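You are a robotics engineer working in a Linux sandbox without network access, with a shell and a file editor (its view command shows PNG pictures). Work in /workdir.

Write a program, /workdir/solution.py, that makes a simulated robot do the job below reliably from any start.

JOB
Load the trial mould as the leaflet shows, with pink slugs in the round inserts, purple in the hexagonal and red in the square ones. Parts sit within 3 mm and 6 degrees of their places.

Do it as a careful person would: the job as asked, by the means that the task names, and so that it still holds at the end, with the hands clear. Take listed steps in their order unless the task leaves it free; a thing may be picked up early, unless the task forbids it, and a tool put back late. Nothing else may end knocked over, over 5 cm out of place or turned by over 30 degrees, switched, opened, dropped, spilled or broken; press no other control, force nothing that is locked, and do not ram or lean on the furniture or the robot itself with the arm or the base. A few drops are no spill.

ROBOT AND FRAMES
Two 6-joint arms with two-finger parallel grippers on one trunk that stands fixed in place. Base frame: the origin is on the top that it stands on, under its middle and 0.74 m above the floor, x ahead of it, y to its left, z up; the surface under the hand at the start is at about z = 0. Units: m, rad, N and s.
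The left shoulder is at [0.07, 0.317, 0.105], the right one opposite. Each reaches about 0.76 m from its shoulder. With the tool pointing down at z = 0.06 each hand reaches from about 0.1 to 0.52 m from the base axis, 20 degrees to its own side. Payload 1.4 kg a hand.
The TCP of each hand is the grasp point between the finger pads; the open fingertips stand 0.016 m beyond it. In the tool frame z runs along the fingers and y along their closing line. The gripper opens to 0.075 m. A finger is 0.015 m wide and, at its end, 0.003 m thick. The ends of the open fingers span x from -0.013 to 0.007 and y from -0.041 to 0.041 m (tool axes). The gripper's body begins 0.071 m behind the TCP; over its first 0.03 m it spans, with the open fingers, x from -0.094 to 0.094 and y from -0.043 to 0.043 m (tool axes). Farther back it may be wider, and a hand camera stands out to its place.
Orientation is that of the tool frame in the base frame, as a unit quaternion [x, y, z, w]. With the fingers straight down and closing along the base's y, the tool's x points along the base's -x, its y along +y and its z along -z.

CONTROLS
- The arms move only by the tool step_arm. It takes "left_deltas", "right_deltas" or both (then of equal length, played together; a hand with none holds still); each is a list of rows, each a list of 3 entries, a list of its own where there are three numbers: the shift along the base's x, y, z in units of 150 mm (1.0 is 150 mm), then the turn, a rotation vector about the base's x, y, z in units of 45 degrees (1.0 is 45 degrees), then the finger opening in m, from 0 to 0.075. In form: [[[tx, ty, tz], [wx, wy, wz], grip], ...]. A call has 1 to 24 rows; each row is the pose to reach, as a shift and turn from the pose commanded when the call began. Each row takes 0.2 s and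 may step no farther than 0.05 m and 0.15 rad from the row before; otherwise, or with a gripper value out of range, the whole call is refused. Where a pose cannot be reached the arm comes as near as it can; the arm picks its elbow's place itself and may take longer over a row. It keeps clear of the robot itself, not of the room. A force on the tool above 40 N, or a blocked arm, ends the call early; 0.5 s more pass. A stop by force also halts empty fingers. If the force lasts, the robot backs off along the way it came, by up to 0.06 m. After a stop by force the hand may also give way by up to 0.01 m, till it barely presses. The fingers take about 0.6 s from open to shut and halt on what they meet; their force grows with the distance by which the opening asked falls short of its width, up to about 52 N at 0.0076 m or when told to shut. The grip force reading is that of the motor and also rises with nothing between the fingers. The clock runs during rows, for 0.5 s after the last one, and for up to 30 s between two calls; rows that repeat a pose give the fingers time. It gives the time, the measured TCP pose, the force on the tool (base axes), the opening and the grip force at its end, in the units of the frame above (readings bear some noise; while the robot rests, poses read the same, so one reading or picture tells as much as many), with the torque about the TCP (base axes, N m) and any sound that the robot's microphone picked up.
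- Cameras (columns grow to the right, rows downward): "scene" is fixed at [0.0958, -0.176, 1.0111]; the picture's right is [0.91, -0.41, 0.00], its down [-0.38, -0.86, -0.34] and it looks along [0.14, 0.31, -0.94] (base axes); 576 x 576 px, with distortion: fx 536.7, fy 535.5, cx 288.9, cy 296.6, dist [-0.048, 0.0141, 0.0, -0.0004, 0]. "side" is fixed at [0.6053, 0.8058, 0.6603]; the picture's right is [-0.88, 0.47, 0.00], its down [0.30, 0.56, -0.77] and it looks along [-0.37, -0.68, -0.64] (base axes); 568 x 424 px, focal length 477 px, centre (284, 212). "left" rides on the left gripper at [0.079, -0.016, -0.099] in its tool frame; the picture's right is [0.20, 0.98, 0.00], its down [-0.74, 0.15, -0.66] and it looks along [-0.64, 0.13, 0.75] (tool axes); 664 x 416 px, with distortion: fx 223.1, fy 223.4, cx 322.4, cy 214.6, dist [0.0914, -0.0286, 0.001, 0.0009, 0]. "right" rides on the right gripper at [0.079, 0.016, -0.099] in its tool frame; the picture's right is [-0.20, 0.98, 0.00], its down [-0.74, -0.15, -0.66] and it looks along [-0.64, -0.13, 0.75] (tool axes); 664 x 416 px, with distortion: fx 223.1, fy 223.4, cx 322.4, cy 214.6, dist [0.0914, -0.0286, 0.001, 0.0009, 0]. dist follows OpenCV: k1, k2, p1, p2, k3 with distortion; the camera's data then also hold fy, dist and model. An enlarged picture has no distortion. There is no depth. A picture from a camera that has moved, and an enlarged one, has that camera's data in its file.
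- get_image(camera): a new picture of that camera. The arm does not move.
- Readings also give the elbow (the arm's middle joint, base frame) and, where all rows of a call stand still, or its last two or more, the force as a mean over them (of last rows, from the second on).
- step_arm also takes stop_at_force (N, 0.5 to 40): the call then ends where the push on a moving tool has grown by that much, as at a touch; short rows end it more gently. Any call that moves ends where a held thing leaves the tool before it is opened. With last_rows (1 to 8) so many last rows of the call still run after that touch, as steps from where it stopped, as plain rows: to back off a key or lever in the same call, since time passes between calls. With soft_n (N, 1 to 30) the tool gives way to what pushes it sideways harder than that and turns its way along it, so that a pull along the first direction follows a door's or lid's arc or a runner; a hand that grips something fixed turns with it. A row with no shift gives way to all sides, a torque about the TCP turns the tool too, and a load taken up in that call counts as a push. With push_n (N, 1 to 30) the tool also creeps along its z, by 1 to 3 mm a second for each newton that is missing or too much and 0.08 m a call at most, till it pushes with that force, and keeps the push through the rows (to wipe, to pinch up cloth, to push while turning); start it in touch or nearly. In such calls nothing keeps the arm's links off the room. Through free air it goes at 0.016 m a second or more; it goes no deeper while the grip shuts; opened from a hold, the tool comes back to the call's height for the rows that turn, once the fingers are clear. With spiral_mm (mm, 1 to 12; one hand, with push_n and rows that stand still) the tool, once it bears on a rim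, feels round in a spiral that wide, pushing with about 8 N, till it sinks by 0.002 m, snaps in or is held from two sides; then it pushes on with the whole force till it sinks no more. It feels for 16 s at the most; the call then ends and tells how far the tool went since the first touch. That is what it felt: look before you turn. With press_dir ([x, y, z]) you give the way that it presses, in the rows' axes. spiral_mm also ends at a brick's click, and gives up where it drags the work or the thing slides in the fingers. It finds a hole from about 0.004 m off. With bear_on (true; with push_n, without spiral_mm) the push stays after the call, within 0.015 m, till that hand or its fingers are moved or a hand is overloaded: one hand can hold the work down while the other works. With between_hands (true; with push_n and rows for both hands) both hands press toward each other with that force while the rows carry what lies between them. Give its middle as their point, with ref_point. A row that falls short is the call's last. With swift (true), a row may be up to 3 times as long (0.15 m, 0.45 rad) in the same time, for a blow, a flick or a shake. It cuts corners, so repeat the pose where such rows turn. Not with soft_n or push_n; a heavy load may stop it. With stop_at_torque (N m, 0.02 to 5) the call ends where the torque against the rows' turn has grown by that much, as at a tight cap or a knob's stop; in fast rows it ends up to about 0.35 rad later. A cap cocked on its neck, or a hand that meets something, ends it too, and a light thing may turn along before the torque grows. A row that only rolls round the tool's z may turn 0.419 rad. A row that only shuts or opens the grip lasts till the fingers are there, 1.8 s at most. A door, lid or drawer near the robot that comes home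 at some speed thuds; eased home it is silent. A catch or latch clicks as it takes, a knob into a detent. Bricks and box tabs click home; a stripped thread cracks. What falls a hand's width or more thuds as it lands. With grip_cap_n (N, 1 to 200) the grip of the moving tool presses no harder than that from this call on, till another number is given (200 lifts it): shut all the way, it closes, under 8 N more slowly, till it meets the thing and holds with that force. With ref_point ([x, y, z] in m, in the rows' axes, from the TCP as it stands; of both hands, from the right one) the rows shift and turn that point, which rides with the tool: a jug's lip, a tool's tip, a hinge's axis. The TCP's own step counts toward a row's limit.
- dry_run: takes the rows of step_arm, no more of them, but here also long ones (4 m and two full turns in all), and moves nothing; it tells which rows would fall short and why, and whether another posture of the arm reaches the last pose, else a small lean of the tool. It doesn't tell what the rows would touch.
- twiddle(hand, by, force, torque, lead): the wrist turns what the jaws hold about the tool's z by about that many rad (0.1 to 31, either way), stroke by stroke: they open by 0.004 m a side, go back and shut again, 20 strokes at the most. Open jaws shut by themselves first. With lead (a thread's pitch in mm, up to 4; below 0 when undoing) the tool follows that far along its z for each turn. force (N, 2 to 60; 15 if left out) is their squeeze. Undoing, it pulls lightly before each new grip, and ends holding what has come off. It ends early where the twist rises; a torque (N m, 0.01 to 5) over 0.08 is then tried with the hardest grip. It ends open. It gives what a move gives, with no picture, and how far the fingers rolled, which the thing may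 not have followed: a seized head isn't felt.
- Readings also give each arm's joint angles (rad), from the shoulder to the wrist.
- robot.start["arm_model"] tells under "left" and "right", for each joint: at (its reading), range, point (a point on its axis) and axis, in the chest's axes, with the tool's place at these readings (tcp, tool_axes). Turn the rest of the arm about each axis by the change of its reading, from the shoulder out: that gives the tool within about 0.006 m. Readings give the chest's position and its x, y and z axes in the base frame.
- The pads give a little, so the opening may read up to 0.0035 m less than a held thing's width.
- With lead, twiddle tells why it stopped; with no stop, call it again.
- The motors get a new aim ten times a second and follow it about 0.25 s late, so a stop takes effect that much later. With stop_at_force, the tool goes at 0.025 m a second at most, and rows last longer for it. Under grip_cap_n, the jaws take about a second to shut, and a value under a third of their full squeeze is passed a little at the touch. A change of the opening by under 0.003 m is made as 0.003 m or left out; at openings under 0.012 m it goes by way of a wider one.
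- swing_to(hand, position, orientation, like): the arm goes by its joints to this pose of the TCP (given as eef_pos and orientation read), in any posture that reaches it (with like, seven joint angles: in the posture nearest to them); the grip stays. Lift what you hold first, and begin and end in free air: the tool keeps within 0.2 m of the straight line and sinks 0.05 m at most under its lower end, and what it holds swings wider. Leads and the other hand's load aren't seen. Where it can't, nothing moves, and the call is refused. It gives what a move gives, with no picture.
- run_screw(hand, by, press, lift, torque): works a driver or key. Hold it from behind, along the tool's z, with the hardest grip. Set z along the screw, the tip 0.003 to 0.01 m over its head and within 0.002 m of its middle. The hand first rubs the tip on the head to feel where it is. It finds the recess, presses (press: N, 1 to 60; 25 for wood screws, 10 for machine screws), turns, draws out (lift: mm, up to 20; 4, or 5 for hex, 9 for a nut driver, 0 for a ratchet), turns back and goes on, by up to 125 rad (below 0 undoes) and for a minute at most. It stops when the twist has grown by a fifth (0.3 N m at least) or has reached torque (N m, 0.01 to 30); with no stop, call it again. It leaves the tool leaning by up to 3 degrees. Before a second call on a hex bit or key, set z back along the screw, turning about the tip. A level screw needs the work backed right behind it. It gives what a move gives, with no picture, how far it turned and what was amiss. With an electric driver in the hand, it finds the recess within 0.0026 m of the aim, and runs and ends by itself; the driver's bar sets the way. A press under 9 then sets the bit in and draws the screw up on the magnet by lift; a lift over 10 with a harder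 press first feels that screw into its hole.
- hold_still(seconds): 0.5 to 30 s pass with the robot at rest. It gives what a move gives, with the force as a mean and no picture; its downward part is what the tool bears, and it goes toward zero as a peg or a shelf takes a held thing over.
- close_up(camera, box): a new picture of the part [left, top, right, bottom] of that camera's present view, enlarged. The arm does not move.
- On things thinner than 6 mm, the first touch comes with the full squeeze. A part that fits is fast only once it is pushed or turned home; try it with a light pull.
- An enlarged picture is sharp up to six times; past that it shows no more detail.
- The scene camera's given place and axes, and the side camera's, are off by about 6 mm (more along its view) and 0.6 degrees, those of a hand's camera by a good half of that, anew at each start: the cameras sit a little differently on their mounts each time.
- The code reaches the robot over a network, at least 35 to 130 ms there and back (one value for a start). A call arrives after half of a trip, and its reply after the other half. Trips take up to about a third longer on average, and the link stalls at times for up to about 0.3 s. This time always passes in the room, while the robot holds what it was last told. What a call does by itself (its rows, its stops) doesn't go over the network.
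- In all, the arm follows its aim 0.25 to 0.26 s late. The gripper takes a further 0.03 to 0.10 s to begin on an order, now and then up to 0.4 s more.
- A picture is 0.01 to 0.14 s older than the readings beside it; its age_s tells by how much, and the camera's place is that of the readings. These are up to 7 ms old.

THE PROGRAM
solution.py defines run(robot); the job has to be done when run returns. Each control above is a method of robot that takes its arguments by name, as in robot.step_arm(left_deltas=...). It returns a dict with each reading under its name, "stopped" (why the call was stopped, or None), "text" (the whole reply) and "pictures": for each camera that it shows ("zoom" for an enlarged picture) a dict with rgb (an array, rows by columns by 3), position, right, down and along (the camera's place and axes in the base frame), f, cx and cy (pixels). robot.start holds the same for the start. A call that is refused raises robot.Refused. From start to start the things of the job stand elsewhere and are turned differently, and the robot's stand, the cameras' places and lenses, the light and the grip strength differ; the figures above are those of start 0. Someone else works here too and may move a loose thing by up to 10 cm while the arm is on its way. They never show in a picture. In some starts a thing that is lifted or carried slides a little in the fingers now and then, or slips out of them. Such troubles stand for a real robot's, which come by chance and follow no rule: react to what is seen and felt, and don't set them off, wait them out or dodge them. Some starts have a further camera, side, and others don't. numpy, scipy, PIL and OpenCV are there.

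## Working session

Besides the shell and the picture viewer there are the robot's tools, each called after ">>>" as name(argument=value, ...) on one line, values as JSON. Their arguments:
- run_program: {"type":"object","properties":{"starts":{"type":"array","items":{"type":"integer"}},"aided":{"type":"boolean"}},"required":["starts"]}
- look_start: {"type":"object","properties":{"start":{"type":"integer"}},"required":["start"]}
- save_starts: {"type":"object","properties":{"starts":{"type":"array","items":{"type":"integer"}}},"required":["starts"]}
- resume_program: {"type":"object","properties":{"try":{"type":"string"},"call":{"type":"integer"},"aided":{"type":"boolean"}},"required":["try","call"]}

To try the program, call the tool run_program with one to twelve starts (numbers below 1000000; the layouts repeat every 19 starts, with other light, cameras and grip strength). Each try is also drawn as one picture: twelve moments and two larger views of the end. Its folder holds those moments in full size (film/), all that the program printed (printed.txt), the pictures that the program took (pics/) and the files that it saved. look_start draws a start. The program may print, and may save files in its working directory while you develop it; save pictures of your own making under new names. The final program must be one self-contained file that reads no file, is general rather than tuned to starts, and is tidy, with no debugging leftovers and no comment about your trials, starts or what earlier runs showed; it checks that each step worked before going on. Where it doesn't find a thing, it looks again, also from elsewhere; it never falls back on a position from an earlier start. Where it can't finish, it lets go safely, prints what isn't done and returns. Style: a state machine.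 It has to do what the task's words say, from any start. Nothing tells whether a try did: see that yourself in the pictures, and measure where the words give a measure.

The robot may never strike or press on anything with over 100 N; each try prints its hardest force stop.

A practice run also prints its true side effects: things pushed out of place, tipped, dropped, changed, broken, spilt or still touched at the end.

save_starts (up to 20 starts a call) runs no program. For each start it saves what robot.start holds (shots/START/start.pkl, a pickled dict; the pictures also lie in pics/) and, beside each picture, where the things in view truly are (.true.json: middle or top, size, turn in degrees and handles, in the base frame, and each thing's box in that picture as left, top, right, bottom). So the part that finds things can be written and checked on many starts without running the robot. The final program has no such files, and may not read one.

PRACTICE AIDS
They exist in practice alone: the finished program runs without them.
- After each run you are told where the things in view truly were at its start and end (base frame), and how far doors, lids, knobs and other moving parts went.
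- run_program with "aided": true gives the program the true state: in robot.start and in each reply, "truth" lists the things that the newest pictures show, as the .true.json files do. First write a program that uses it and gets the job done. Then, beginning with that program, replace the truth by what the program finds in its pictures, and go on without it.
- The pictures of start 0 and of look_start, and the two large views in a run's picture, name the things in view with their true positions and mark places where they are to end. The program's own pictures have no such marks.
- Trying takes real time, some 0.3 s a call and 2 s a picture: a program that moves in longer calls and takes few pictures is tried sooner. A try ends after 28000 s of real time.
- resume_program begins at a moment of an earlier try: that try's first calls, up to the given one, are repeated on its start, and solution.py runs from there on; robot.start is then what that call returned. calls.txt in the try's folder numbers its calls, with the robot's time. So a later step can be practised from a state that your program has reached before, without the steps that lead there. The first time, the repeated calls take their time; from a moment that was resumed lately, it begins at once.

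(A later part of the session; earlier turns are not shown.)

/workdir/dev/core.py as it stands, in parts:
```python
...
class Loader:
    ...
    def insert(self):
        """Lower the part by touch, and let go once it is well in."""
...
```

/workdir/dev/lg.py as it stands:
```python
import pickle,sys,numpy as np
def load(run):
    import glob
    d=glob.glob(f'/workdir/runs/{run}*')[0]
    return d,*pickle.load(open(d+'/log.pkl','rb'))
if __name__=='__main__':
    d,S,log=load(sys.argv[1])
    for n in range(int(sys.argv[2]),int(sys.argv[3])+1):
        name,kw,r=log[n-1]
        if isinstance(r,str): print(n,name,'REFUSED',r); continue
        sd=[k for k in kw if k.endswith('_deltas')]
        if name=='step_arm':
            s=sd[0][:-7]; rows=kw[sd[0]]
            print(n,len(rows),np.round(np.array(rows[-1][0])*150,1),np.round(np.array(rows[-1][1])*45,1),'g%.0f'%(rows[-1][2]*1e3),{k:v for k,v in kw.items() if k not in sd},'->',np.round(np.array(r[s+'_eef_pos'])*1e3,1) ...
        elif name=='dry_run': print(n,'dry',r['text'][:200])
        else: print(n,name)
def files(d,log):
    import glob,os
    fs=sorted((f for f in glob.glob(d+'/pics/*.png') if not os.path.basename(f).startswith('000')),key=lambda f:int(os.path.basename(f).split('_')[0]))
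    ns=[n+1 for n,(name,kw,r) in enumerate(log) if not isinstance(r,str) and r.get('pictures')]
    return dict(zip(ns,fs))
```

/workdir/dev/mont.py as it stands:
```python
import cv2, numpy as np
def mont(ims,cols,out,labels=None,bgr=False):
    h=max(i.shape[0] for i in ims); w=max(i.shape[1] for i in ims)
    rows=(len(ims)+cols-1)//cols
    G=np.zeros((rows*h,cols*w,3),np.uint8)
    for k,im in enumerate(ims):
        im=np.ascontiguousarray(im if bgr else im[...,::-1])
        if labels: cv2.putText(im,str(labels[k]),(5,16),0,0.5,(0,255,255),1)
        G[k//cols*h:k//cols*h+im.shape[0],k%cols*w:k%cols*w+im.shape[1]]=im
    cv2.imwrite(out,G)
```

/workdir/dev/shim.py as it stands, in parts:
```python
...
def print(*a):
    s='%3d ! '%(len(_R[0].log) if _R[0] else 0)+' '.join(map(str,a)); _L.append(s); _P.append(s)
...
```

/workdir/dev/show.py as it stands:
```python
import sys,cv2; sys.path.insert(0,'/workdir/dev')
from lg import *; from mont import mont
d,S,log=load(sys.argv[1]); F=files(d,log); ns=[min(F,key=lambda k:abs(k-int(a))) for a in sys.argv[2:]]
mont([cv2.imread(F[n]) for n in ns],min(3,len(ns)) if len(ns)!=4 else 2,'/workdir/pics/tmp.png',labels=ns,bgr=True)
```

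```bash
cd /workdir && cat dev/tr.py; python dev/tr.py 014_start101 400 420 slug; python dev/tr.py 014_start104 347 368 slug
```

```text
"""Calls with the truth of the thing nearest to the tool."""
import sys; sys.path.insert(0,'/workdir/dev')
from lg import *
d,S,log=load(sys.argv[1]); side=[k for n,kw,r in log for k in kw if k.endswith('_deltas')][-1][:-7]
pos=None
for n in range(1,int(sys.argv[3])+1):
    name,kw,r=log[n-1]
    if not isinstance(r,str) and side+'_eef_pos' in r: pos=np.array(r[side+'_eef_pos'])
    if n<int(sys.argv[2]) or isinstance(r,str) or name=='dry_run': continue
    T=[t for t in r.get('truth',[]) if len(sys.argv)<5 or sys.argv[4] in t['name']]
    t=min(T,key=lambda t:np.linalg.norm(np.array(t['centre'])-pos)) if T else None
    s='%d %s'%(n,name[:5])
    if name=='step_arm':
        rows=kw[side+'_deltas']
        s+=' %d %s g%.0f %s -> %s F%s w%.4f t%.1f %s'%(len(rows),np.round(np.array(rows[-1][0])*150,1),rows[-1][2]*1e3,kw.get('stop_at_force',''),np.round(pos*1e3,1),r[side+'_contact_force'],r[side+'_grip_width'],r['clock'],(r['stopped'] or '')[:60])
        if 'sound' in r: s+=' SOUND '+str(r['sound'])
    elif t: s+=' %s %s y%s t%s'%(t['name'],t['centre'],t['yaw'],t['tilt'])
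    print(s)
400 step_ 1 [ 2.1 -1.1 -0.8] g0 25 -> [ 256.1 -367.8   73.5] F[-1.9, -0.6, -1.2] w0.0168 t513.8 
401 get_i silicone slug [0.257, -0.365, 0.057] y-101.0 t0
402 close silicone slug [0.257, -0.365, 0.057] y-101.0 t0
403 step_ 5 [  0.5  -0.7 -12.2] g0 8 -> [ 258.  -367.8   67. ] F[-0.2, 0.0, 1.0] w0.0168 t516.1 stopped in row 5 (right hand): the force on the tool changed
404 step_ 2 [-0.1  0.   7.1] g0  -> [ 257.2 -368.1   73.4] F[0.2, 0.4, -1.2] w0.0168 t517.2 
405 get_i silicone slug [0.259, -0.365, 0.057] y-102.0 t0
406 close silicone slug [0.259, -0.365, 0.057] y-102.0 t0
407 step_ 1 [-1.9 -1.4  1.2] g0  -> [ 255.9 -369.4   74.8] F[-0.4, 0.9, -1.7] w0.0168 t518.7 
408 step_ 1 [-0.9 -0.3 -0.4] g0  -> [ 255.5 -369.9   74.5] F[0.8, 1.1, 0.0] w0.0168 t519.5 
409 step_ 5 [ -0.3   0.2 -13.2] g0 8 -> [ 254.5 -370.5   66.6] F[-0.4, 0.7, -1.3] w0.0168 t521.3 stopped in row 5 (right hand): the force on the tool changed
410 step_ 2 [-0.1  0.   7.8] g0  -> [ 254.7 -369.4   73.9] F[0.9, 0.3, -1.3] w0.0168 t522.3 
411 get_i silicone slug [0.256, -0.367, 0.057] y-102.0 t0
412 close silicone slug [0.256, -0.367, 0.057] y-102.0 t0
413 step_ 1 [1.6 2.6 0.6] g0 25 -> [ 255.7 -366.8   74.5] F[-2.6, -0.8, -1.7] w0.0168 t523.9 
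414 get_i silicone slug [0.258, -0.364, 0.059] y-101.0 t0
415 close silicone slug [0.258, -0.364, 0.059] y-101.0 t0
416 step_ 1 [ 0.8 -0.  -0.9] g0  -> [ 256.8 -366.5   73.8] F[-1.6, -0.6, -0.8] w0.0168 t525.4 
417 step_ 5 [  0.1  -0.2 -13. ] g0 8 -> [ 256.3 -367.4   65.9] F[-1.3, 0.8, -1.2] w0.0168 t527.1 stopped in row 5 (right hand): the force on the tool changed
418 step_ 2 [-0.1  0.   8. ] g0  -> [ 256.4 -367.8   73.5] F[0.3, 0.2, -1.0] w0.0168 t528.1 
419 step_ 4 [-0.6  0.2 43.3] g0  -> [ 256.  -368.3  118.4] F[0.4, 0.9, -1.5] w0.0168 t529.6 
420 step_ 4 [  8.5 -13.7  10.2] g0  -> [ 264.8 -382.9  128. ] F[-2.5, 1.2, -1.0] w0.0168 t531.1 
347 step_ 1 [ 2.1 -2.8 -2.3] g0 25 -> [ 184.3 -374.4   72.2] F[1.2, -1.2, 1.4] w0.0167 t385.5 
348 get_i silicone slug [0.183, -0.383, 0.057] y-75.0 t1
349 close silicone slug [0.183, -0.383, 0.057] y-75.0 t1
350 step_ 5 [  0.1   0.4 -13.4] g0 8 -> [ 185.  -374.5   65.8] F[-1.5, 1.9, -1.1] w0.0167 t387.7 stopped in row 5 (right hand): the force on the tool changed
351 step_ 2 [0.1 0.  7.2] g0  -> [ 185.5 -376.4   72.6] F[0.3, 1.6, -0.9] w0.0167 t388.6 
352 get_i silicone slug [0.185, -0.385, 0.057] y-75.0 t1
353 close silicone slug [0.185, -0.385, 0.057] y-75.0 t1
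354 step_ 1 [-2.   1.4  0.5] g0 25 -> [ 183.  -374.8   73.3] F[-0.7, 1.8, -0.5] w0.0167 t390.0 
355 get_i silicone slug [0.182, -0.383, 0.058] y-75.0 t0
356 close silicone slug [0.182, -0.383, 0.058] y-75.0 t0
357 step_ 1 [ 0.7  0.2 -0.4] g0  -> [ 183.2 -374.3   73. ] F[1.0, -1.5, 0.3] w0.0167 t391.3 
358 step_ 1 [-0.1 -1.2  0. ] g0  -> [ 182.9 -375.6   73.3] F[-0.1, 1.7, -0.8] w0.0167 t392.1 
359 step_ 5 [  0.1   0.  -14.4] g0 8 -> [ 183.3 -374.4   65.3] F[-0.8, 0.1, -1.5] w0.0167 t393.6 stopped in row 5 (right hand): the force on the tool changed
360 step_ 2 [0.1 0.  7.7] g0  -> [ 184.9 -375.6   72.7] F[-2.6, 0.7, -2.4] w0.0167 t394.6 
361 get_i silicone slug [0.184, -0.384, 0.057] y-74.0 t0
362 close silicone slug [0.184, -0.384, 0.057] y-74.0 t0
363 step_ 1 [-0.3  3.5  0.2] g0 25 -> [ 184.5 -372.3   73.4] F[0.7, -2.0, 0.2] w0.0167 t396.0 
364 get_i silicone slug [0.184, -0.381, 0.058] y-74.0 t0
365 close silicone slug [0.184, -0.381, 0.058] y-74.0 t0
366 step_ 5 [  0.1  -0.1 -14.7] g0 8 -> [ 183.9 -371.6   66.4] F[-0.8, 0.2, -1.9] w0.0167 t398.1 stopped in row 5 (right hand): the force on the tool changed
367 step_ 2 [0.1 0.  6.9] g0  -> [ 184.1 -371.7   74. ] F[-0.4, 0.9, -2.9] w0.0167 t399.1 
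368 step_ 4 [ 0.4  0.2 43.2] g0  -> [ 184.4 -371.2  116.7] F[-2.2, 1.3, -2.1] w0.0167 t400.5 
```

```bash
cd /workdir && nt(){ echo "== $1 $2"; awk -v a=$2 -v b=$3 '$1>=a && $1<=b' runs/014_start$1/notes.txt | grep -v "recognise.*q0.[0-4]" | cut -c1-110; }; nt 103 112 129; nt 103 175 245;  nt 103 476 482; nt 104 585 606; python dev/tr.py 014_start103 114 158 hex
```

```text
== 103 112
112  left 1.0038 1.5454 2.0622
114 CHECK round insert t=132
115  check round insert q0.89 s0.65 c0.00 at(276 409 15.4|0.1) d(-0.5 0.2 0.7|0.1 -0.0)
115 CHOOSE  t=133
116  plan seatings 10.0 10.1735
116 PICK hexagonal insert t=134
118  pick hexagonal insert q0.80 s0.87 c0.66 at(81 637 3.2|0.4) d(-1.5 2.0 0.5|0.2 -0.1)
120  pick hexagonal insert q0.79 s0.85 c0.60 at(81 637 3.2|0.6) d(0.1 -0.2 -0.0|0.2 0.1)
122  grip hexagonal insert 0.0299
123 CARRY hexagonal insert t=150
124  hold hexagonal insert q0.86 s0.67 c0.00 at(82 639 85.5|0.7) d(0.2 1.4 0.3|0.3 0.1)
126 ALIGN hexagonal insert t=156
128  hold hexagonal insert q0.80 s0.68 c0.00 at(274 358 91.1|0.5) d(-0.0 -0.0 0.1|0.1 -0.1)
128  sight mould q0.76 s0.60 c0.00 at(245 360 0.1|0.1) d(-0.6 -0.8 0.1|0.1 -0.0)
128  miss 17.5094
== 103 175
175  inspect round insert q0.54 s0.67 c0.00 at(217 410 17.4|0.9) d(-2.6 -2.1 3.1|1.0 -0.1)
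176  inspect hexagonal insert q0.51 s0.66 c0.94 at(214 364 17.0|1.0) d(-2.1 1.4 2.8|1.2 0.1)
177  inspect square insert q0.45 s0.61 c0.00 at(212 316 16.0|2.7) d(-1.5 3.9 1.9|2.8 -0.3)
178  inspect square insert q0.46 s0.61 c0.00 at(266 315 13.3|4.7) d(-3.2 6.2 -0.7|4.8 1.4)
178 CARRY hexagonal insert t=218
179  hold hexagonal insert q0.75 s0.68 c0.00 at(256 366 101.3|9.0) d(0.5 -0.1 -0.1|0.8 0.0)
181 ALIGN hexagonal insert t=221
183  hold hexagonal insert q0.81 s0.68 c0.00 at(272 361 88.9|0.5) d(-0.1 -0.0 0.1|0.0 -0.1)
183  sight mould q0.76 s0.61 c0.00 at(245 360 0.3|0.1) d(0.8 -0.4 0.1|0.1 0.3)
183  miss 17.2807
186  hold hexagonal insert q0.88 s0.68 c0.00 at(274 357 33.7|0.4) d(-0.1 0.0 0.0|0.1 0.0)
186  sight mould q0.76 s0.67 c0.00 at(245 359 -0.0|0.1) d(-0.2 -1.1 -0.3|0.0 -0.2)
186  miss 0.8113
189 INSERT hexagonal insert t=230
190  left 1.6144 2.3176 4.086
192 CHECK hexagonal insert t=233
193  check hexagonal insert q0.80 s0.62 c0.00 at(272 358 14.6|0.4) d(-0.6 0.7 0.7|0.3 0.4)
193 CHOOSE  t=234
194  plan seatings 10.0 9.8346
194 PICK round insert t=234
196  pick round insert q0.85 s0.88 c0.82 at(266 566 2.0|0.3) d(6.2 0.4 0.5|0.2 -1.5)
198  pick round insert q0.83 s0.86 c0.74 at(267 565 1.7|0.3) d(0.6 -0.9 -0.2|0.1 -0.8)
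200  grip round insert 0.0315
201 CARRY round insert t=245
202  hold round insert q0.91 s0.67 c0.00 at(266 566 86.3|0.4) d(-0.3 0.8 0.4|0.3 -0.2)
204 ALIGN round insert t=248
206  hold round insert q0.91 s0.67 c0.00 at(221 410 88.7|0.2) d(0.0 0.0 -0.0|0.0 -0.1)
206  sight mould q0.73 s0.61 c0.00 at(245 360 0.1|0.2) d(0.3 1.4 0.1|0.2 0.1)
206  miss 16.7486
209  hold round insert q0.87 s0.67 c0.00 at(219 411 35.2|0.4) d(-0.1 -0.1 0.1|0.1 0.1)
209  sight mould q0.75 s0.56 c0.00 at(245 361 0.1|0.2) d(-0.5 0.2 -0.1|0.0 0.1)
209  miss 1.6656
210 INSERT round insert t=254
211  left -0.2953 0.6259 1.8211
213 CHECK round insert t=257
214  check round insert q0.89 s0.67 c0.00 at(220 412 15.3|0.3) d(0.1 -0.1 1.0|0.1 1.1)
214 CHOOSE  t=258
215  plan seatings 10.0 9.815
215 PICK hexagonal insert t=258
217  pick hexagonal insert q0.83 s0.87 c0.66 at(302 512 0.9|0.3) d(5.2 0.2 -0.8|0.1 -1.1)
219  pick hexagonal insert q0.08 s0.39 c0.00 at(312 514 17.9|54.9) d(9.5 2.2 17.0|54.8 -4.0)
219 ! PICK: the hexagonal insert is not where it was
219 RECOVER hexagonal insert t=277
220 REVIEW  t=279
222  sight mould q0.74 s0.86 c0.00 at(244 359 -0.1|0.3) d(-0.9 -1.5 -0.1|0.3 -0.2)
223  inspect round insert q0.88 s0.64 c0.80 at(274 407 14.8|0.4) d(-0.4 -0.4 0.8|0.2 0.0)
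224  inspect hexagonal insert q0.76 s0.61 c1.00 at(272 357 13.5|0.6) d(-0.1 -0.1 -0.3|0.3 0.3)
225  inspect round insert q0.90 s0.66 c0.84 at(218 411 14.9|0.4) d(-0.2 -0.1 0.7|0.1 -0.3)
226  inspect hexagonal insert q0.44 s0.62 c0.88 at(212 356 13.5|3.5) d(-3.8 -5.1 -0.5|3.7 -0.2)
227  inspect square insert q0.56 s0.73 c0.00 at(208 311 18.4|0.4) d(-4.8 0.3 4.6|0.3 -0.0)
228  inspect square insert q0.30 s0.67 c0.00 at(265 308 18.2|0.4) d(-4.2 0.1 4.6|0.6 -0.0)
230  sight mould q0.76 s0.80 c0.00 at(244 359 0.3|0.2) d(0.1 -0.4 0.4|0.2 0.4)
231  inspect hexagonal insert q0.52 s0.62 c0.74 at(215 355 16.5|1.7) d(-0.8 -5.0 2.0|1.6 -0.0)
232  inspect square insert q0.53 s0.72 c0.00 at(213 306 18.4|2.7) d(-0.6 -4.3 4.0|2.8 -0.2)
233  inspect square insert q0.47 s0.61 c0.00 at(264 306 17.5|1.0) d(-4.9 -1.7 3.3|1.2 -0.1)
235  sight mould q0.73 s0.90 c0.00 at(244 361 0.3|0.2) d(0.3 1.8 -0.1|0.2 -0.3)
236  inspect hexagonal insert q0.50 s0.67 c0.95 at(213 360 12.1|5.2) d(-2.7 -2.0 -2.2|5.4 -0.2)
237  inspect square insert q0.53 s0.60 c0.00 at(210 316 11.0|0.7) d(-3.5 4.0 -3.2|0.5 0.1)
238  inspect square insert q0.25 s0.59 c0.00 at(268 313 11.1|1.0) d(-0.7 4.0 -3.0|1.0 0.3)
238 CHOOSE  t=294
238 SURVEY  t=294
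241  recognise guide pin q0.78 s0.14 c0.84 at(434 491 9.3|0.2)
242  recognise hexagonal insert q0.84 s0.88 c0.56 at(353 484 1.2|0.3)
242 CHOOSE  t=301
243  plan seatings 20.0 19.9394
243 PICK hexagonal insert t=302
245  pick hexagonal insert q0.81 s0.88 c0.60 at(353 483 1.0|0.2) d(-0.1 -1.2 -0.2|0.1 0.2)
== 103 476
476  hold purple slug q0.95 s0.49 c0.00 at(217 363 47.9|0.1) d(-0.0 -0.0 0.0|0.0 -0.1)
476  sight mould q0.65 s0.67 c0.00 at(245 361 0.0|0.2) d(-0.2 0.9 -0.1|0.0 0.2)
476  miss 0.3298
476 INSERT purple slug t=593
477  left 1.0368 0.1361 2.6761
479 CHECK purple slug t=597
480  check purple slug q0.85 s0.52 c0.00 at(217 363 30.5|0.3) d(0.6 1.1 0.5|0.4 0.0)
480 CHOOSE  t=597
480 SURVEY  t=597
== 104 585
586  pick lid q0.79 s0.72 c0.88 at(414 -612 3.3|0.5) d(2.9 -4.9 2.6|1.0 -0.2)
588  pick lid q0.75 s0.74 c0.84 at(414 -612 3.2|0.4) d(-0.2 -0.3 -0.1|0.1 -0.1)
592  grip lid 0.0638
593 CARRY lid t=658
594  hold lid q0.71 s0.76 c0.00 at(410 -610 83.9|0.7) d(-0.6 -0.8 -0.4|0.2 -0.1)
595 SET_DOWN lid t=659
601 CHECK lid t=669
602  check lid q0.81 s0.67 c0.00 at(295 -119 2.0|0.5) d(-0.3 0.9 0.4|0.3 0.2)
602 CHOOSE  t=671
603  plan seatings 10.0 10.4645
603 PICK lid t=671
605  pick lid q0.72 s0.78 c0.90 at(295 -119 1.7|0.4) d(-0.5 -0.0 -0.3|0.1 -0.0)
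114 step_ 5 [-0.1 -0.4 56.1] g40  -> [269.7 410.8 101.7] F[0.5, -0.7, -2.5] w0.0405 t106.8 
115 close hexagonal insert [0.295, 0.512, 0.014] y-102.0 t0
117 step_ 13 [-189.2  214.9    4.3] g44  -> [ 81.  624.6 104.8] F[-0.9, -4.0, -1.9] w0.0444 t110.6 
118 close hexagonal insert [0.075, 0.637, 0.014] y-42.0 t0
119 step_ 10 [ -2.    4.9 -47.9] g44 25 -> [ 78.4 628.5  60.6] F[0.1, 0.3, 1.4] w0.0444 t118.6 
120 close hexagonal insert [0.075, 0.637, 0.014] y-42.0 t0
121 step_ 9 [  0.2   0.7 -24.7] g44 8 -> [ 79.2 629.6  34.9] F[-0.1, -0.6, 1.5] w0.0444 t121.3 
122 step_ 2 [0 0 0] g0  -> [ 78.7 630.3  33.7] F[0.1, 0.4, 0.1] w0.0299 t123.0 
123 step_ 6 [ 0.8 -1.3 84.9] g0  -> [ 79.7 630.  115.7] F[0.2, -0.6, -2.3] w0.0299 t124.8 
124 close hexagonal insert [0.076, 0.639, 0.096] y-41.0 t0
126 step_ 16 [ 186.2 -268.7   -0.8] g0  -> [266.3 360.  118. ] F[0.9, -0.2, 0.9] w0.0299 t129.2 
127 get_i hexagonal insert [0.267, 0.36, 0.105] y-153.0 t1
128 close hexagonal insert [0.267, 0.36, 0.105] y-153.0 t1
129 step_ 12 [ -0.8   0.1 -58. ] g0 25 -> [263.2 359.9  60.8] F[1.1, 0.2, 0.7] w0.0299 t132.8 
130 get_i hexagonal insert [0.264, 0.36, 0.047] y-154.0 t0
131 close hexagonal insert [0.264, 0.36, 0.047] y-154.0 t0
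132 step_ 1 [ 1.9  0.1 -0.8] g0  -> [265.1 359.3  59.5] F[-0.8, 0.7, -0.7] w0.0299 t134.2 
133 step_ 1 [0.9 0.8 0.4] g0  -> [265.2 360.2  59.1] F[-1.9, -0.4, -1.0] w0.0299 t135.0 
134 step_ 1 [ 0.8 -0.1  0.8] g0  -> [266.3 360.9  60.2] F[1.2, -1.1, 0.0] w0.0299 t135.9 
135 step_ 6 [ -0.2  -0.7 -15.6] g0 8 -> [267.1 361.4  55.5] F[-2.9, -1.1, 0.5] w0.0299 t137.4 stopped in row 5 (left hand): the force on the tool changed 
136 step_ 4 [  0.    0.1 -10.9] g0 14 -> [266.8 360.5  55.1] F[-2.3, 1.3, -0.6] w0.0299 t138.7 stopped in row 3 (left hand): the force on the tool changed 
137 step_ 1 [-0.  -0.   4.8] g0  -> [267.7 361.1  58.8] F[-1.1, 1.3, -2.1] w0.0299 t139.5 
138 get_i hexagonal insert [0.269, 0.362, 0.045] y-153.0 t1
139 close hexagonal insert [0.269, 0.362, 0.045] y-153.0 t1
140 step_ 2 [-2.9 -2.1  1.4] g0 25 -> [265.4 359.7  60.1] F[-1.1, 0.1, -0.8] w0.0299 t141.1 
141 get_i hexagonal insert [0.266, 0.361, 0.047] y-153.0 t1
142 close hexagonal insert [0.266, 0.361, 0.047] y-153.0 t1
143 step_ 1 [-0.8 -1.1 -0.3] g0  -> [265.5 358.8  59.8] F[-2.7, 0.0, -0.8] w0.0299 t142.5 
144 step_ 6 [ -0.5   0.1 -15.2] g0 8 -> [262.7 358.5  55.4] F[-0.9, -1.0, 0.2] w0.0299 t144.2 stopped in row 5 (left hand): the force on the tool changed 
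145 step_ 4 [  0.    0.1 -10.8] g0 14 -> [264.5 358.9  54.1] F[-1.0, 0.5, -2.4] w0.0299 t145.4 stopped in row 3 (left hand): the force on the tool changed 
146 step_ 2 [-0.  -0.   5.7] g0  -> [264.3 357.8  59.1] F[0.3, 0.5, -2.9] w0.0299 t146.5 
147 get_i hexagonal insert [0.265, 0.359, 0.045] y-153.0 t1
148 close hexagonal insert [0.265, 0.359, 0.045] y-153.0 t1
149 step_ 1 [1.4 3.  0.9] g0 25 -> [264.3 360.8  61.5] F[2.0, 0.6, 0.6] w0.0299 t147.9 
150 get_i hexagonal insert [0.265, 0.361, 0.048] y-153.0 t0
151 close hexagonal insert [0.265, 0.361, 0.048] y-153.0 t0
152 step_ 1 [ 1.2  1.1 -1.5] g0  -> [265.6 360.7  60.2] F[0.1, -0.3, 0.2] w0.0299 t149.3 
153 step_ 1 [ 0.4  0.6 -0.3] g0  -> [265.6 360.8  60.1] F[-0.1, -0.3, -0.2] w0.0299 t150.1 
154 step_ 6 [  0.5   0.6 -15.2] g0 8 -> [267.  361.9  55.1] F[-1.0, -0.6, 1.0] w0.0299 t151.6 stopped in row 4 (left hand): the force on the tool changed 
155 step_ 4 [  0.    0.  -10.3] g0 14 -> [266.8 362.1  54.8] F[-2.8, -1.1, 1.6] w0.0299 t152.9 stopped in row 3 (left hand): the force on the tool changed 
156 step_ 2 [-0.  -0.   5.1] g0  -> [268.3 362.   59.6] F[-3.0, 0.1, -0.9] w0.0299 t154.0 
157 step_ 5 [-0.2 -0.3 55.1] g0  -> [267.2 362.3 113.1] F[0.5, -1.5, -1.8] w0.0299 t155.6 
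158 step_ 4 [-14.3   2.6  16. ] g0  -> [253.7 363.8 129.6] F[-1.9, -0.3, -1.7] w0.0299 t157.1 
```

```bash
cd /workdir && cat > dev/lag4.py <<'EOF'
import sys,glob,os; sys.path.insert(0,'/workdir/dev')
from lg import *
rows=[]
for run in sorted(glob.glob('/workdir/runs/01[34]_*')):
    run=os.path.basename(run); d,S,log=load(run)
    side=[k for n,kw,r in log for k in kw if k.endswith('_deltas')][-1][:-7]
    foot=np.array(S['arm_model'][side]['point'][0])[:2]
    H=[]; pos=np.array(S[side+'_eef_pos']); R=[]
    for n,(name,kw,r) in enumerate(log,1):
        if name!='step_arm' or isinstance(r,str): continue
        p=np.array(r[side+'_eef_pos']); cmd=np.array(kw[side+'_deltas'][-1][0])*.15
        e=(p-pos)[:2]; u=(pos[:2]-foot)/np.linalg.norm(pos[:2]-foot); B=np.array([u,[-u[1],u[0]]])
        H.append(dict(n=n,cmd=B@cmd[:2]*1e3,dz=cmd[2]*1e3,d=B@((p-pos)-cmd)[:2]*1e3,stop=r['stopped'],f=kw.get('stop_at_force'),g=kw[side+'_deltas'][-1][2],F=B@np.array(r[side+'_contact_force'][:2]),rad=np.linalg.norm(pos[:2]-foot)))
        pos=p
    for a,b,c in zip(H,H[1:],H[2:]):
        if c['f']==8 and c['g']>0 and not c['stop'] and not b['stop']: R.append((*c['d'],*b['d'],*b['cmd'],*a['d'],*b['F'],c['rad'],np.hypot(*b['cmd'])<6 and np.hypot(*a['cmd'])<6,0))
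        if c['f']==8 and c['g']==0 and not b['stop']: R.append((*c['d'],*b['d'],*b['cmd'],*a['d'],*b['F'],c['rad'],np.hypot(*b['cmd'])<6 and np.hypot(*a['cmd'])<6,1))
    R=np.array(R); rows.append(R)
    print(run,len(R),'pick mean',R[R[:,-1]==0,:2].mean(0).round(2),'sd',R[R[:,-1]==0,:2].std(0).round(2),' insert mean',R[R[:,-1]==1,:2].mean(0).round(2),'sd',R[R[:,-1]==1,:2].std(0).round(2))
R=np.vstack(rows); R=R[R[:,-2]==1]; print(len(R))
for k,nm in enumerate(('radial','tangential')):
    y=R[:,k]
    for cols,lab in (([2+k],'prev err'),([2+k,6+k],'prev, prevprev'),([8+k],'force'),([2+k,4+k,6+k,8+k],'prev cmd prevprev force')):
        X=np.c_[R[:,cols],np.ones(len(R))]; w=np.linalg.lstsq(X,y,rcond=None)[0]; print(nm,lab,w.round(2),'sd %.2f -> %.2f'%(y.std(),(y-X@w).std()))
EOF
python dev/lag4.py
```

```text
013_start101 75 pick mean [0.02 0.16] sd [0.84 0.84]  insert mean [-0.28  0.15] sd [0.42 0.58]
014_start100 43 pick mean [-0.28 -0.08] sd [0.79 0.5 ]  insert mean [-0.1   0.17] sd [0.6 0.7]
014_start101 69 pick mean [0.01 0.09] sd [1.12 0.73]  insert mean [-0.28 -0.06] sd [0.89 0.63]
014_start102 43 pick mean [-0.25  0.03] sd [0.74 0.75]  insert mean [-0.1  -0.07] sd [0.28 0.62]
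014_start103 44 pick mean [ 0.22 -0.07] sd [0.8  0.63]  insert mean [-0.31  0.2 ] sd [0.82 0.56]
014_start104 46 pick mean [ 0.02 -0.03] sd [1.03 0.52]  insert mean [-0.18  0.14] sd [0.64 0.66]
014_start110 36 pick mean [-0.18  0.22] sd [0.82 0.56]  insert mean [-0.29 -0.19] sd [0.57 0.69]
277
radial prev err [-0.37 -0.18] sd 0.81 -> 0.78
radial prev, prevprev [-0.32 -0.26 -0.21] sd 0.81 -> 0.72
radial force [-0.02 -0.17] sd 0.81 -> 0.81
radial prev cmd prevprev force [-0.32 -0.03 -0.3   0.02 -0.22] sd 0.81 -> 0.72
tangential prev err [-0.21  0.03] sd 0.64 -> 0.64
tangential prev, prevprev [-0.19 -0.16  0.05] sd 0.64 -> 0.62
tangential force [0.02 0.03] sd 0.64 -> 0.64
tangential prev cmd prevprev force [-0.17  0.08 -0.1   0.05  0.05] sd 0.64 -> 0.62
```

```bash
cd /workdir && python dev/show.py 014_start100 523 527 529 550 && cat dev/viz.py
```

```text
import sys,pickle; sys.path.insert(0,'/workdir/dev')
from core import *
from mont import mont
np.set_printoptions(precision=2,suppress=True,linewidth=170)
def draw(view,items,up=1,crop=None):
    im=cv2.resize(view.rgb,None,fx=up,fy=up,interpolation=cv2.INTER_CUBIC)
    for it in items:
        shape,where=it[:2]
        o=Outline(view,shape,where,it[2] if len(it)>2 else ())
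        if not len(o.pixels): continue
        d,c=o.match(view,max(1.5,0.4*MM*o.scale))
        for u,dd,cc in zip(o.pixels,d,c):
            cv2.circle(im,tuple(np.round(((u+.5)*up-.5)*16).astype(int)),8,(255,0,0) if abs(dd)<0.8 and cc>.4 else (0,80,255),-1,cv2.LINE_AA,4)
    return im
```

View /workdir/pics/tmp.png

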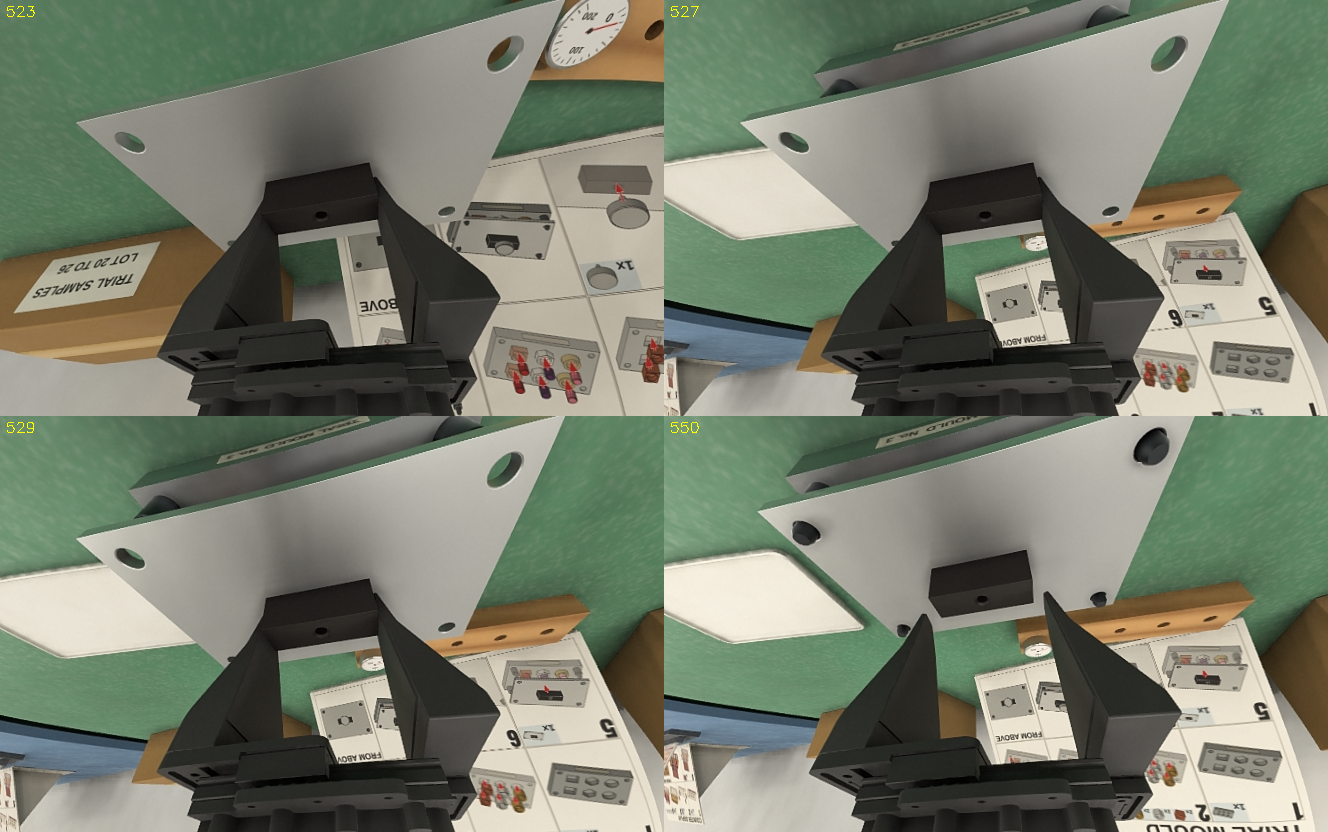

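```bash
cd /workdir && python - <<'EOF'
import sys,glob,os; sys.path.insert(0,'/workdir/dev')
from lg import *
for run in sorted(glob.glob('/workdir/runs/014_*')):
    run=os.path.basename(run); d,S,log=load(run)
    for n,(name,kw,r) in enumerate(log,1):
        if isinstance(r,str): print(run,n,name,'REFUSED',r[:200])
        elif name=='dry_run' and 'every row is in reach' not in r['text']: print(run,n,r['text'][:420])
        elif name=='step_arm' and r['stopped'] and 'force on the tool changed' not in r['stopped']: print(run,n,r['stopped'][:150])
        elif name=='step_arm' and r.get('sound'): print(run,n,'sound',r['sound'])
EOF
nt(){ echo "== $1 $2"; awk -v a=$2 -v b=$3 '$1>=a && $1<=b' runs/014_start$1/notes.txt | grep -v "recognise.*q0.[0-4]" | cut -c1-110; }; nt 103 480 500; nt 103 526 535; nt 103 570 650 | grep -v inspect; grep -h "recognise \(rack\|lid\|tray\)" runs/014_start103/notes.txt | head -20
```

```text
014_start101 163 stopped in row 6 (right hand): the held thing left the tool; the commanded pose is now the measured one
014_start101 217 stopped in row 6 (right hand): the held thing left the tool; the commanded pose is now the measured one
014_start101 245 stopped in row 6 (right hand): the held thing left the tool; the commanded pose is now the measured one
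014_start101 958 right hand would fall short: row 19 (row 19: joint 6 at its end (1 is at the shoulder); short by 0.018 m and 3.822 rad; another posture of the arm reaches the last pose)
014_start103 579 stopped in row 6 (left hand): the held thing left the tool; the commanded pose is now the measured one
014_start104 595 right hand would fall short: row 20 (row 20: the arm would meet the robot's body; short by 0.012 m and 0.0 rad; no clear posture reaches the last pose from here; it does with the tool turned by [-0.244, 0.052, -0.087] rad about the base axes)
== 103 480
480  check purple slug q0.85 s0.52 c0.00 at(217 363 30.5|0.3) d(0.6 1.1 0.5|0.4 0.0)
480 CHOOSE  t=597
480 SURVEY  t=597
486  recognise guide pin q0.99 s0.04 c0.97 at(427 258 15.9|89.9)
== 103 526
530 CHOOSE  t=664
530 SURVEY  t=664
532  recognise lid q0.74 s0.80 c0.81 at(408 227 0.2|0.1)
== 103 570
571  recognise guide pin q0.84 s0.68 c0.92 at(457 630 13.0|0.2)
571 CHOOSE  t=725
572  plan seatings 45.0 44.7587
572 PICK guide pin t=726
574  pick guide pin q0.88 s0.71 c0.86 at(458 631 15.4|0.3) d(0.8 0.4 2.3|0.4 -0.0)
578  grip guide pin 0.0173
579 ! PICK: the guide pin has left the fingers
579 RECOVER guide pin t=735
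580 REVIEW  t=735
582  sight mould q0.68 s0.85 c0.00 at(244 359 -0.0|0.4) d(-1.2 -1.1 -0.0|0.4 -0.2)
600  sight mould q0.69 s0.81 c0.00 at(244 359 0.1|0.4) d(0.1 -0.2 0.1|0.5 0.3)
606  sight mould q0.69 s0.87 c0.00 at(245 360 -0.0|0.1) d(0.9 0.5 -0.1|0.5 -0.5)
610 CHOOSE  t=756
610 SURVEY  t=756
614  recognise guide pin q0.92 s0.36 c0.91 at(428 490 12.7|0.3)
622  recognise guide pin q0.89 s0.65 c0.94 at(457 629 12.8|0.1)
622 CHOOSE  t=773
623  plan seatings 50.0 49.9744
623 PICK guide pin t=775
625  pick guide pin q0.88 s0.70 c0.87 at(459 630 15.6|0.4) d(2.2 0.7 2.8|0.3 -1.8)
627  pick guide pin q0.87 s0.69 c0.85 at(458 630 15.4|0.5) d(-0.9 0.7 -0.2|0.1 0.8)
629  grip guide pin 0.0175
630 CARRY guide pin t=784
631  hold guide pin q0.87 s0.64 c0.00 at(457 629 84.6|0.5) d(-1.0 -0.6 0.7|0.5 0.2)
633 ALIGN guide pin t=788
635  hold guide pin q0.85 s0.50 c0.00 at(291 270 91.0|0.3) d(0.0 0.1 -0.1|0.3 0.2)
635  sight mould q0.72 s0.42 c0.00 at(247 358 1.3|0.4) d(2.1 -1.6 1.3|0.4 0.4)
635  miss 16.8793
638  hold guide pin q0.88 s0.50 c0.00 at(288 271 34.2|0.6) d(0.0 -0.0 -0.0|0.0 -0.1)
638  sight mould q0.74 s0.54 c0.00 at(246 358 1.3|0.5) d(-0.6 0.2 0.0|0.1 -0.2)
638  miss 3.8571
641  hold guide pin q0.85 s0.50 c0.00 at(292 270 35.0|0.5) d(-0.1 -0.0 0.0|0.1 -0.2)
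641  sight mould q0.73 s0.53 c0.00 at(246 359 1.4|0.5) d(0.2 0.3 0.1|0.0 0.1)
641  miss 0.4309
641 INSERT guide pin t=796
642  left 0.6144 1.123 -1.0
644 CHECK guide pin t=799
645  check guide pin q0.93 s0.59 c0.00 at(292 270 13.9|0.5) d(0.7 0.3 -0.3|0.3 0.1)
645 CHOOSE  t=800
646  plan seatings 20.0 20.2792
646 PICK guide pin t=801
648  pick guide pin q0.83 s0.71 c0.88 at(449 582 14.5|0.2) d(1.4 2.1 1.5|0.5 0.2)
650  pick guide pin q0.85 s0.70 c0.88 at(449 582 14.3|0.2) d(0.2 -0.2 -0.2|0.1 -0.8)
 19  recognise lid q0.33 s0.23 c0.70 at(262 370 -0.8|0.9)
 19  recognise lid q0.75 s0.49 c0.83 at(410 232 1.2|0.3)
 19  recognise tray q0.00 s0.00 c0.96 at(252 383 -0.4|0.2)
 19  recognise tray q0.69 s0.42 c0.76 at(417 236 0.0|0.1)
 35  recognise lid q0.52 s0.85 c0.88 at(145 94 -5.1|0.1)
 35  recognise lid q0.23 s0.22 c0.80 at(265 373 1.5|0.3)
 35  recognise rack q0.66 s0.85 c0.67 at(429 505 -1.0|0.5)
 35  recognise tray q0.86 s0.87 c0.89 at(145 92 -1.5|0.5)
 50  recognise lid q0.50 s0.77 c0.97 at(145 90 -3.3|1.2)
 50  recognise lid q0.85 s0.76 c0.80 at(407 226 1.1|0.3)
532  recognise lid q0.74 s0.80 c0.81 at(408 227 0.2|0.1)
532  recognise tray q0.14 s0.21 c0.05 at(247 379 -0.5|0.3)
532  recognise tray q0.00 s0.00 c0.00 at(413 224 0.2|0.3)
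539  recognise rack q0.80 s0.96 c0.69 at(435 531 -0.7|0.4)
539  recognise tray q0.87 s0.39 c0.99 at(143 92 -0.6|0.2)
539  recognise tray q0.21 s0.18 c0.00 at(400 316 -0.1|0.0)
546  recognise tray q0.93 s0.69 c0.93 at(144 92 -1.5|0.7)
```

```bash
cd /workdir && grep "plan" runs/014_start104/notes.txt | tail -4; python dev/lg.py 014_start104 590 625 | cut -c1-220; python dev/show.py 014_start104 594 602 612 614
```

```text
541  plan seatings 15.0 15.0177
584  plan seatings 20.0 19.9094
603  plan seatings 10.0 10.4645
623  plan seatings 10.0 10.1997
590 9 [ -0.1  -0.3 -24.4] [-0.3  0.1 -0.2] g75 {'stop_at_force': 8} -> [ 403.6 -604.7   31.4] [2.1, -2.5, 0.2] 0.0749 
591 1 [-0.1 -0.4 -2.9] [0.  0.3 0.2] g75 {'stop_at_force': 8} -> [ 404.1 -605.7   28.1] [-4.3, 4.6, -0.3] 0.0749 
592 2 [0 0 0] [0 0 0] g0 {'grip_cap_n': 50} -> [ 404.1 -605.6   27.5] [3.2, -2.5, 2.7] 0.0638 
593 6 [ 1.   0.4 84.6] [-0.  0.  0.] g0 {} -> [ 402.4 -602.6  108.2] [-3.6, 3.6, -7.4] 0.0638 
594 get_image
595 dry right hand would fall short: row 20 (row 20: the arm would meet the robot's body; short by 0.012 m and 0.0 rad; no clear posture reaches the last pose from here; it does with the tool turned by [-0.24
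596 dry every row is in reach
597 21 [-117.4  473.5    4.2] [-1.6 -0.  27.8] g0 {} -> [ 283.2 -134.4  112. ] [2.6, 1.2, -3.2] 0.0638 
598 15 [  0.7   5.7 -71. ] [ 0.7 -0.7 -0.5] g0 {'stop_at_force': 25} -> [ 283.2 -128.8   43.4] [-0.3, -1.3, -4.3] 0.0638 
599 9 [  0.4   0.2 -24.4] [ 0.1 -0.1  0.1] g0 {'stop_at_force': 7} -> [ 285.3 -128.    26.4] [3.9, 3.4, 0.7] 0.0638 stopped in row 8 (right hand): the force on the tool changed by as much as was asked; the commanded pose
600 2 [0 0 0] [0 0 0] g75 {} -> [ 284.8 -128.3   25.8] [2.3, 1.4, 0.2] 0.0749 
601 6 [ 0.8 -0.4 75.5] [ 0.  0. -0.] g75 {} -> [ 285.  -129.3  101.1] [-1.0, 0.0, -2.5] 0.0749 
602 get_image
603 dry every row is in reach
604 3 [1.5 1.5 1.6] [-6.2  8.   0.3] g75 {} -> [ 286.4 -128.5  103.2] [-2.5, -1.3, -1.8] 0.0749 
605 get_image
606 10 [ -0.9   0.4 -45.4] [0.3 0.  0.1] g75 {'stop_at_force': 25} -> [ 285.4 -127.2   59.7] [0.6, -0.2, 0.5] 0.0749 
607 get_image
608 11 [ -0.8  -0.  -30.4] [0.1 0.2 0. ] g75 {'stop_at_force': 8} -> [ 284.  -128.3   28. ] [-2.4, -0.4, 1.5] 0.0749 
609 2 [0 0 0] [0 0 0] g0 {'grip_cap_n': 50} -> [ 284.1 -128.2   28. ] [2.8, 2.3, 2.3] 0.0638 
610 6 [ 0.9 -0.5 87. ] [ 0.  0. -0.] g0 {} -> [ 287.9 -127.8  111.8] [-1.5, 0.0, -7.5] 0.0638 
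611 get_image
612 dry every row is in reach
613 11 [ -69.1 -207.2    2.1] [ -1.2   0.1 -49.7] g0 {} -> [ 216.7 -334.9  116.4] [1.6, -0.1, -3.8] 0.0638 
614 get_image
615 4 [  1.5  -0.3 -16.5] [-0.8 -1.5 -0.3] g0 {'stop_at_force': 25} -> [ 216.3 -333.   100.1] [1.9, -1.5, -3.0] 0.0638 
616 get_image
617 2 [ 1.3 -1.8 -0.3] [-1.1 -1.  -0.7] g0 {} -> [ 216.8 -335.3   99.9] [2.2, -0.6, -4.0] 0.0638 
618 1 [0.9 0.6 0.5] [-0.1 -0.   0.3] g0 {} -> [ 217.4 -334.6   99.7] [-0.9, -0.9, -4.9] 0.0638 
619 8 [  0.1  -0.1 -21.3] [-0.  -0.   0.1] g0 {'stop_at_force': 8} -> [ 217.4 -334.3   81.2] [-0.9, 0.2, -5.1] 0.0638 stopped in row 8 (right hand): the force on the tool changed by as much as was asked; the commanded po
620 2 [0 0 0] [0 0 0] g73 {} -> [ 218.3 -334.5   82. ] [-1.2, 0.4, -1.1] 0.073 
621 4 [ 0.2  0.  24.2] [-0.  0.  0.] g73 {} -> [ 219.6 -334.9  105.9] [-0.5, 0.4, -1.4] 0.073 
622 get_image
623 dry every row is in reach
624 3 [ 0.1  0.  12.8] [-0.  0.  0.] g52 {} -> [ 218.2 -334.7  119.1] [-3.0, 0.2, -1.4] 0.0521 
625 12 [217.4  38.4  -2. ] [ 1.   2.  16.7] g52 {} -> [ 435.3 -297.   116.9] [-5.4, -0.7, -1.6] 0.0521 
```

View /workdir/runs/014_start104/film.png

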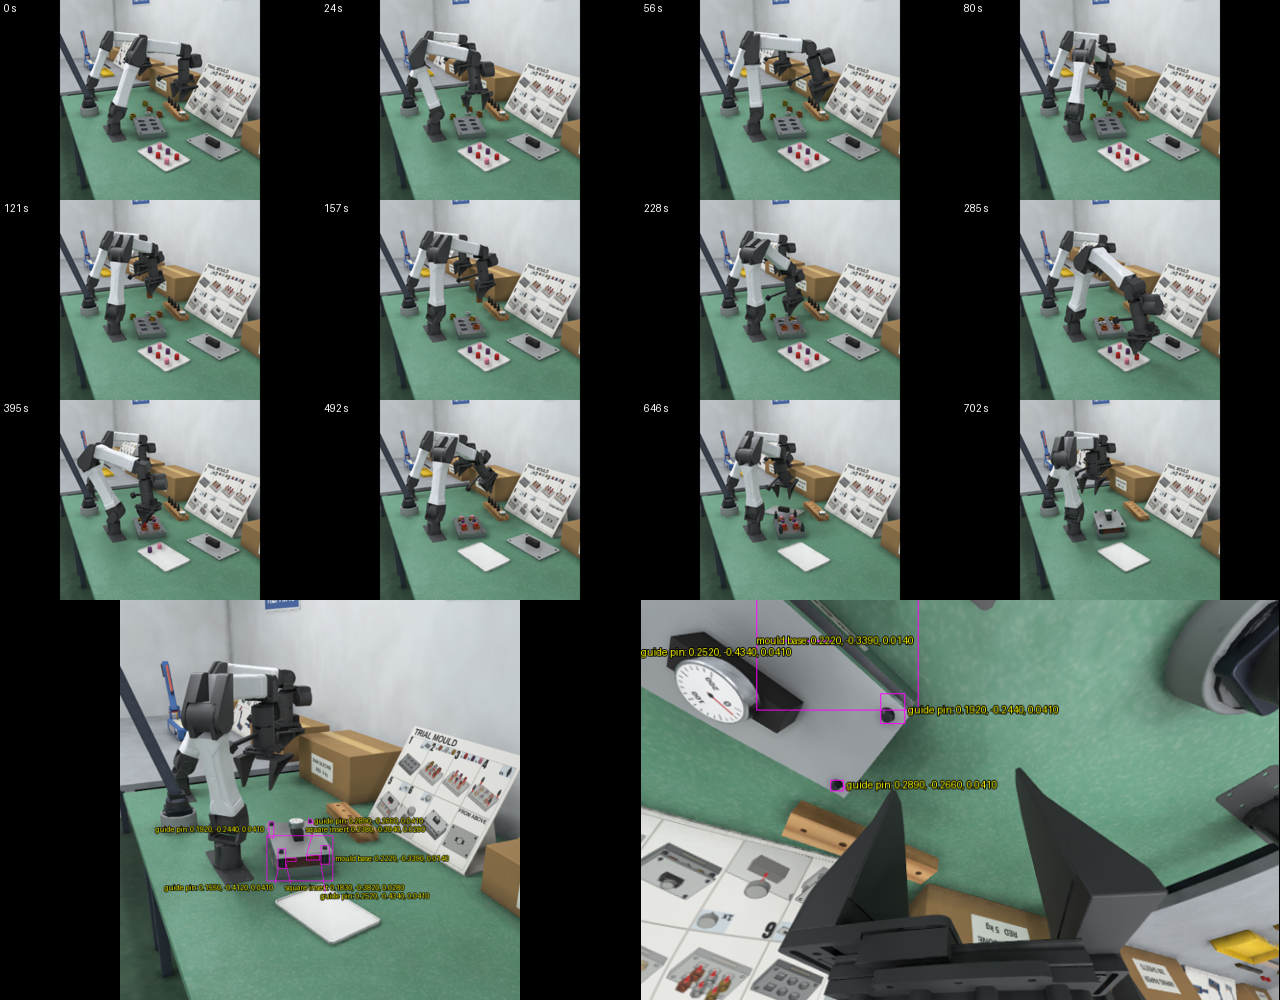

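```bash
cd /workdir && python - <<'EOF'
import sys,glob,os; sys.path.insert(0,'/workdir/dev')
from lg import *
seen={}
for run in sorted(glob.glob('/workdir/runs/014_*')):
    run=os.path.basename(run); d,S,log=load(run)
    for n,(name,kw,r) in enumerate(log,1):
        if isinstance(r,str): continue
        for t in r.get('truth',[]):
            if t['name'] not in seen: seen[t['name']]=1; print(run,n,{k:v for k,v in t.items()})
EOF
```

```text
014_start100 1 {'name': 'mould base', 'centre': [0.217, -0.353, 0.014], 'size': [0.2, 0.128, 0.028], 'yaw': -107.0, 'tilt': 0, 'foot_top_z': [0.0, 0.028]}
014_start100 1 {'name': 'round insert', 'centre': [0.199, -0.19, 0.014], 'size': [0.032, 0.032, 0.028], 'yaw': -103.0, 'tilt': 0, 'foot_top_z': [0.0, 0.028]}
014_start100 1 {'name': 'silicone slug', 'centre': [0.137, -0.665, 0.015], 'size': [0.018, 0.018, 0.022], 'yaw': -111.0, 'tilt': 0, 'foot_top_z': [0.004, 0.026]}
014_start100 1 {'name': 'hexagonal insert', 'centre': [0.191, -0.051, 0.014], 'size': [0.03, 0.035, 0.028], 'yaw': -46.0, 'tilt': 0, 'foot_top_z': [0.0, 0.028]}
014_start100 1 {'name': 'square insert', 'centre': [0.282, -0.133, 0.014], 'size': [0.028, 0.028, 0.028], 'yaw': -79.0, 'tilt': 0, 'foot_top_z': [0.0, 0.028]}
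014_start100 1 {'name': 'guide pin', 'centre': [0.453, -0.171, 0.041], 'size': [0.018, 0.018, 0.057], 'yaw': -106.0, 'tilt': 0, 'foot_top_z': [0.012, 0.069]}
```

```bash
cd /workdir && (python dev/cap.py 014_start102 014_start110 > /tmp/c1.log 2>&1 &  python dev/cap.py 014_start100 014_start104 > /tmp/c2.log 2>&1; wait); cat /tmp/c1.log /tmp/c2.log
```

```text
014_start102 269 561 561
014_start110 241 504 504
014_start100 279 579 579
014_start104 316 651 651
```

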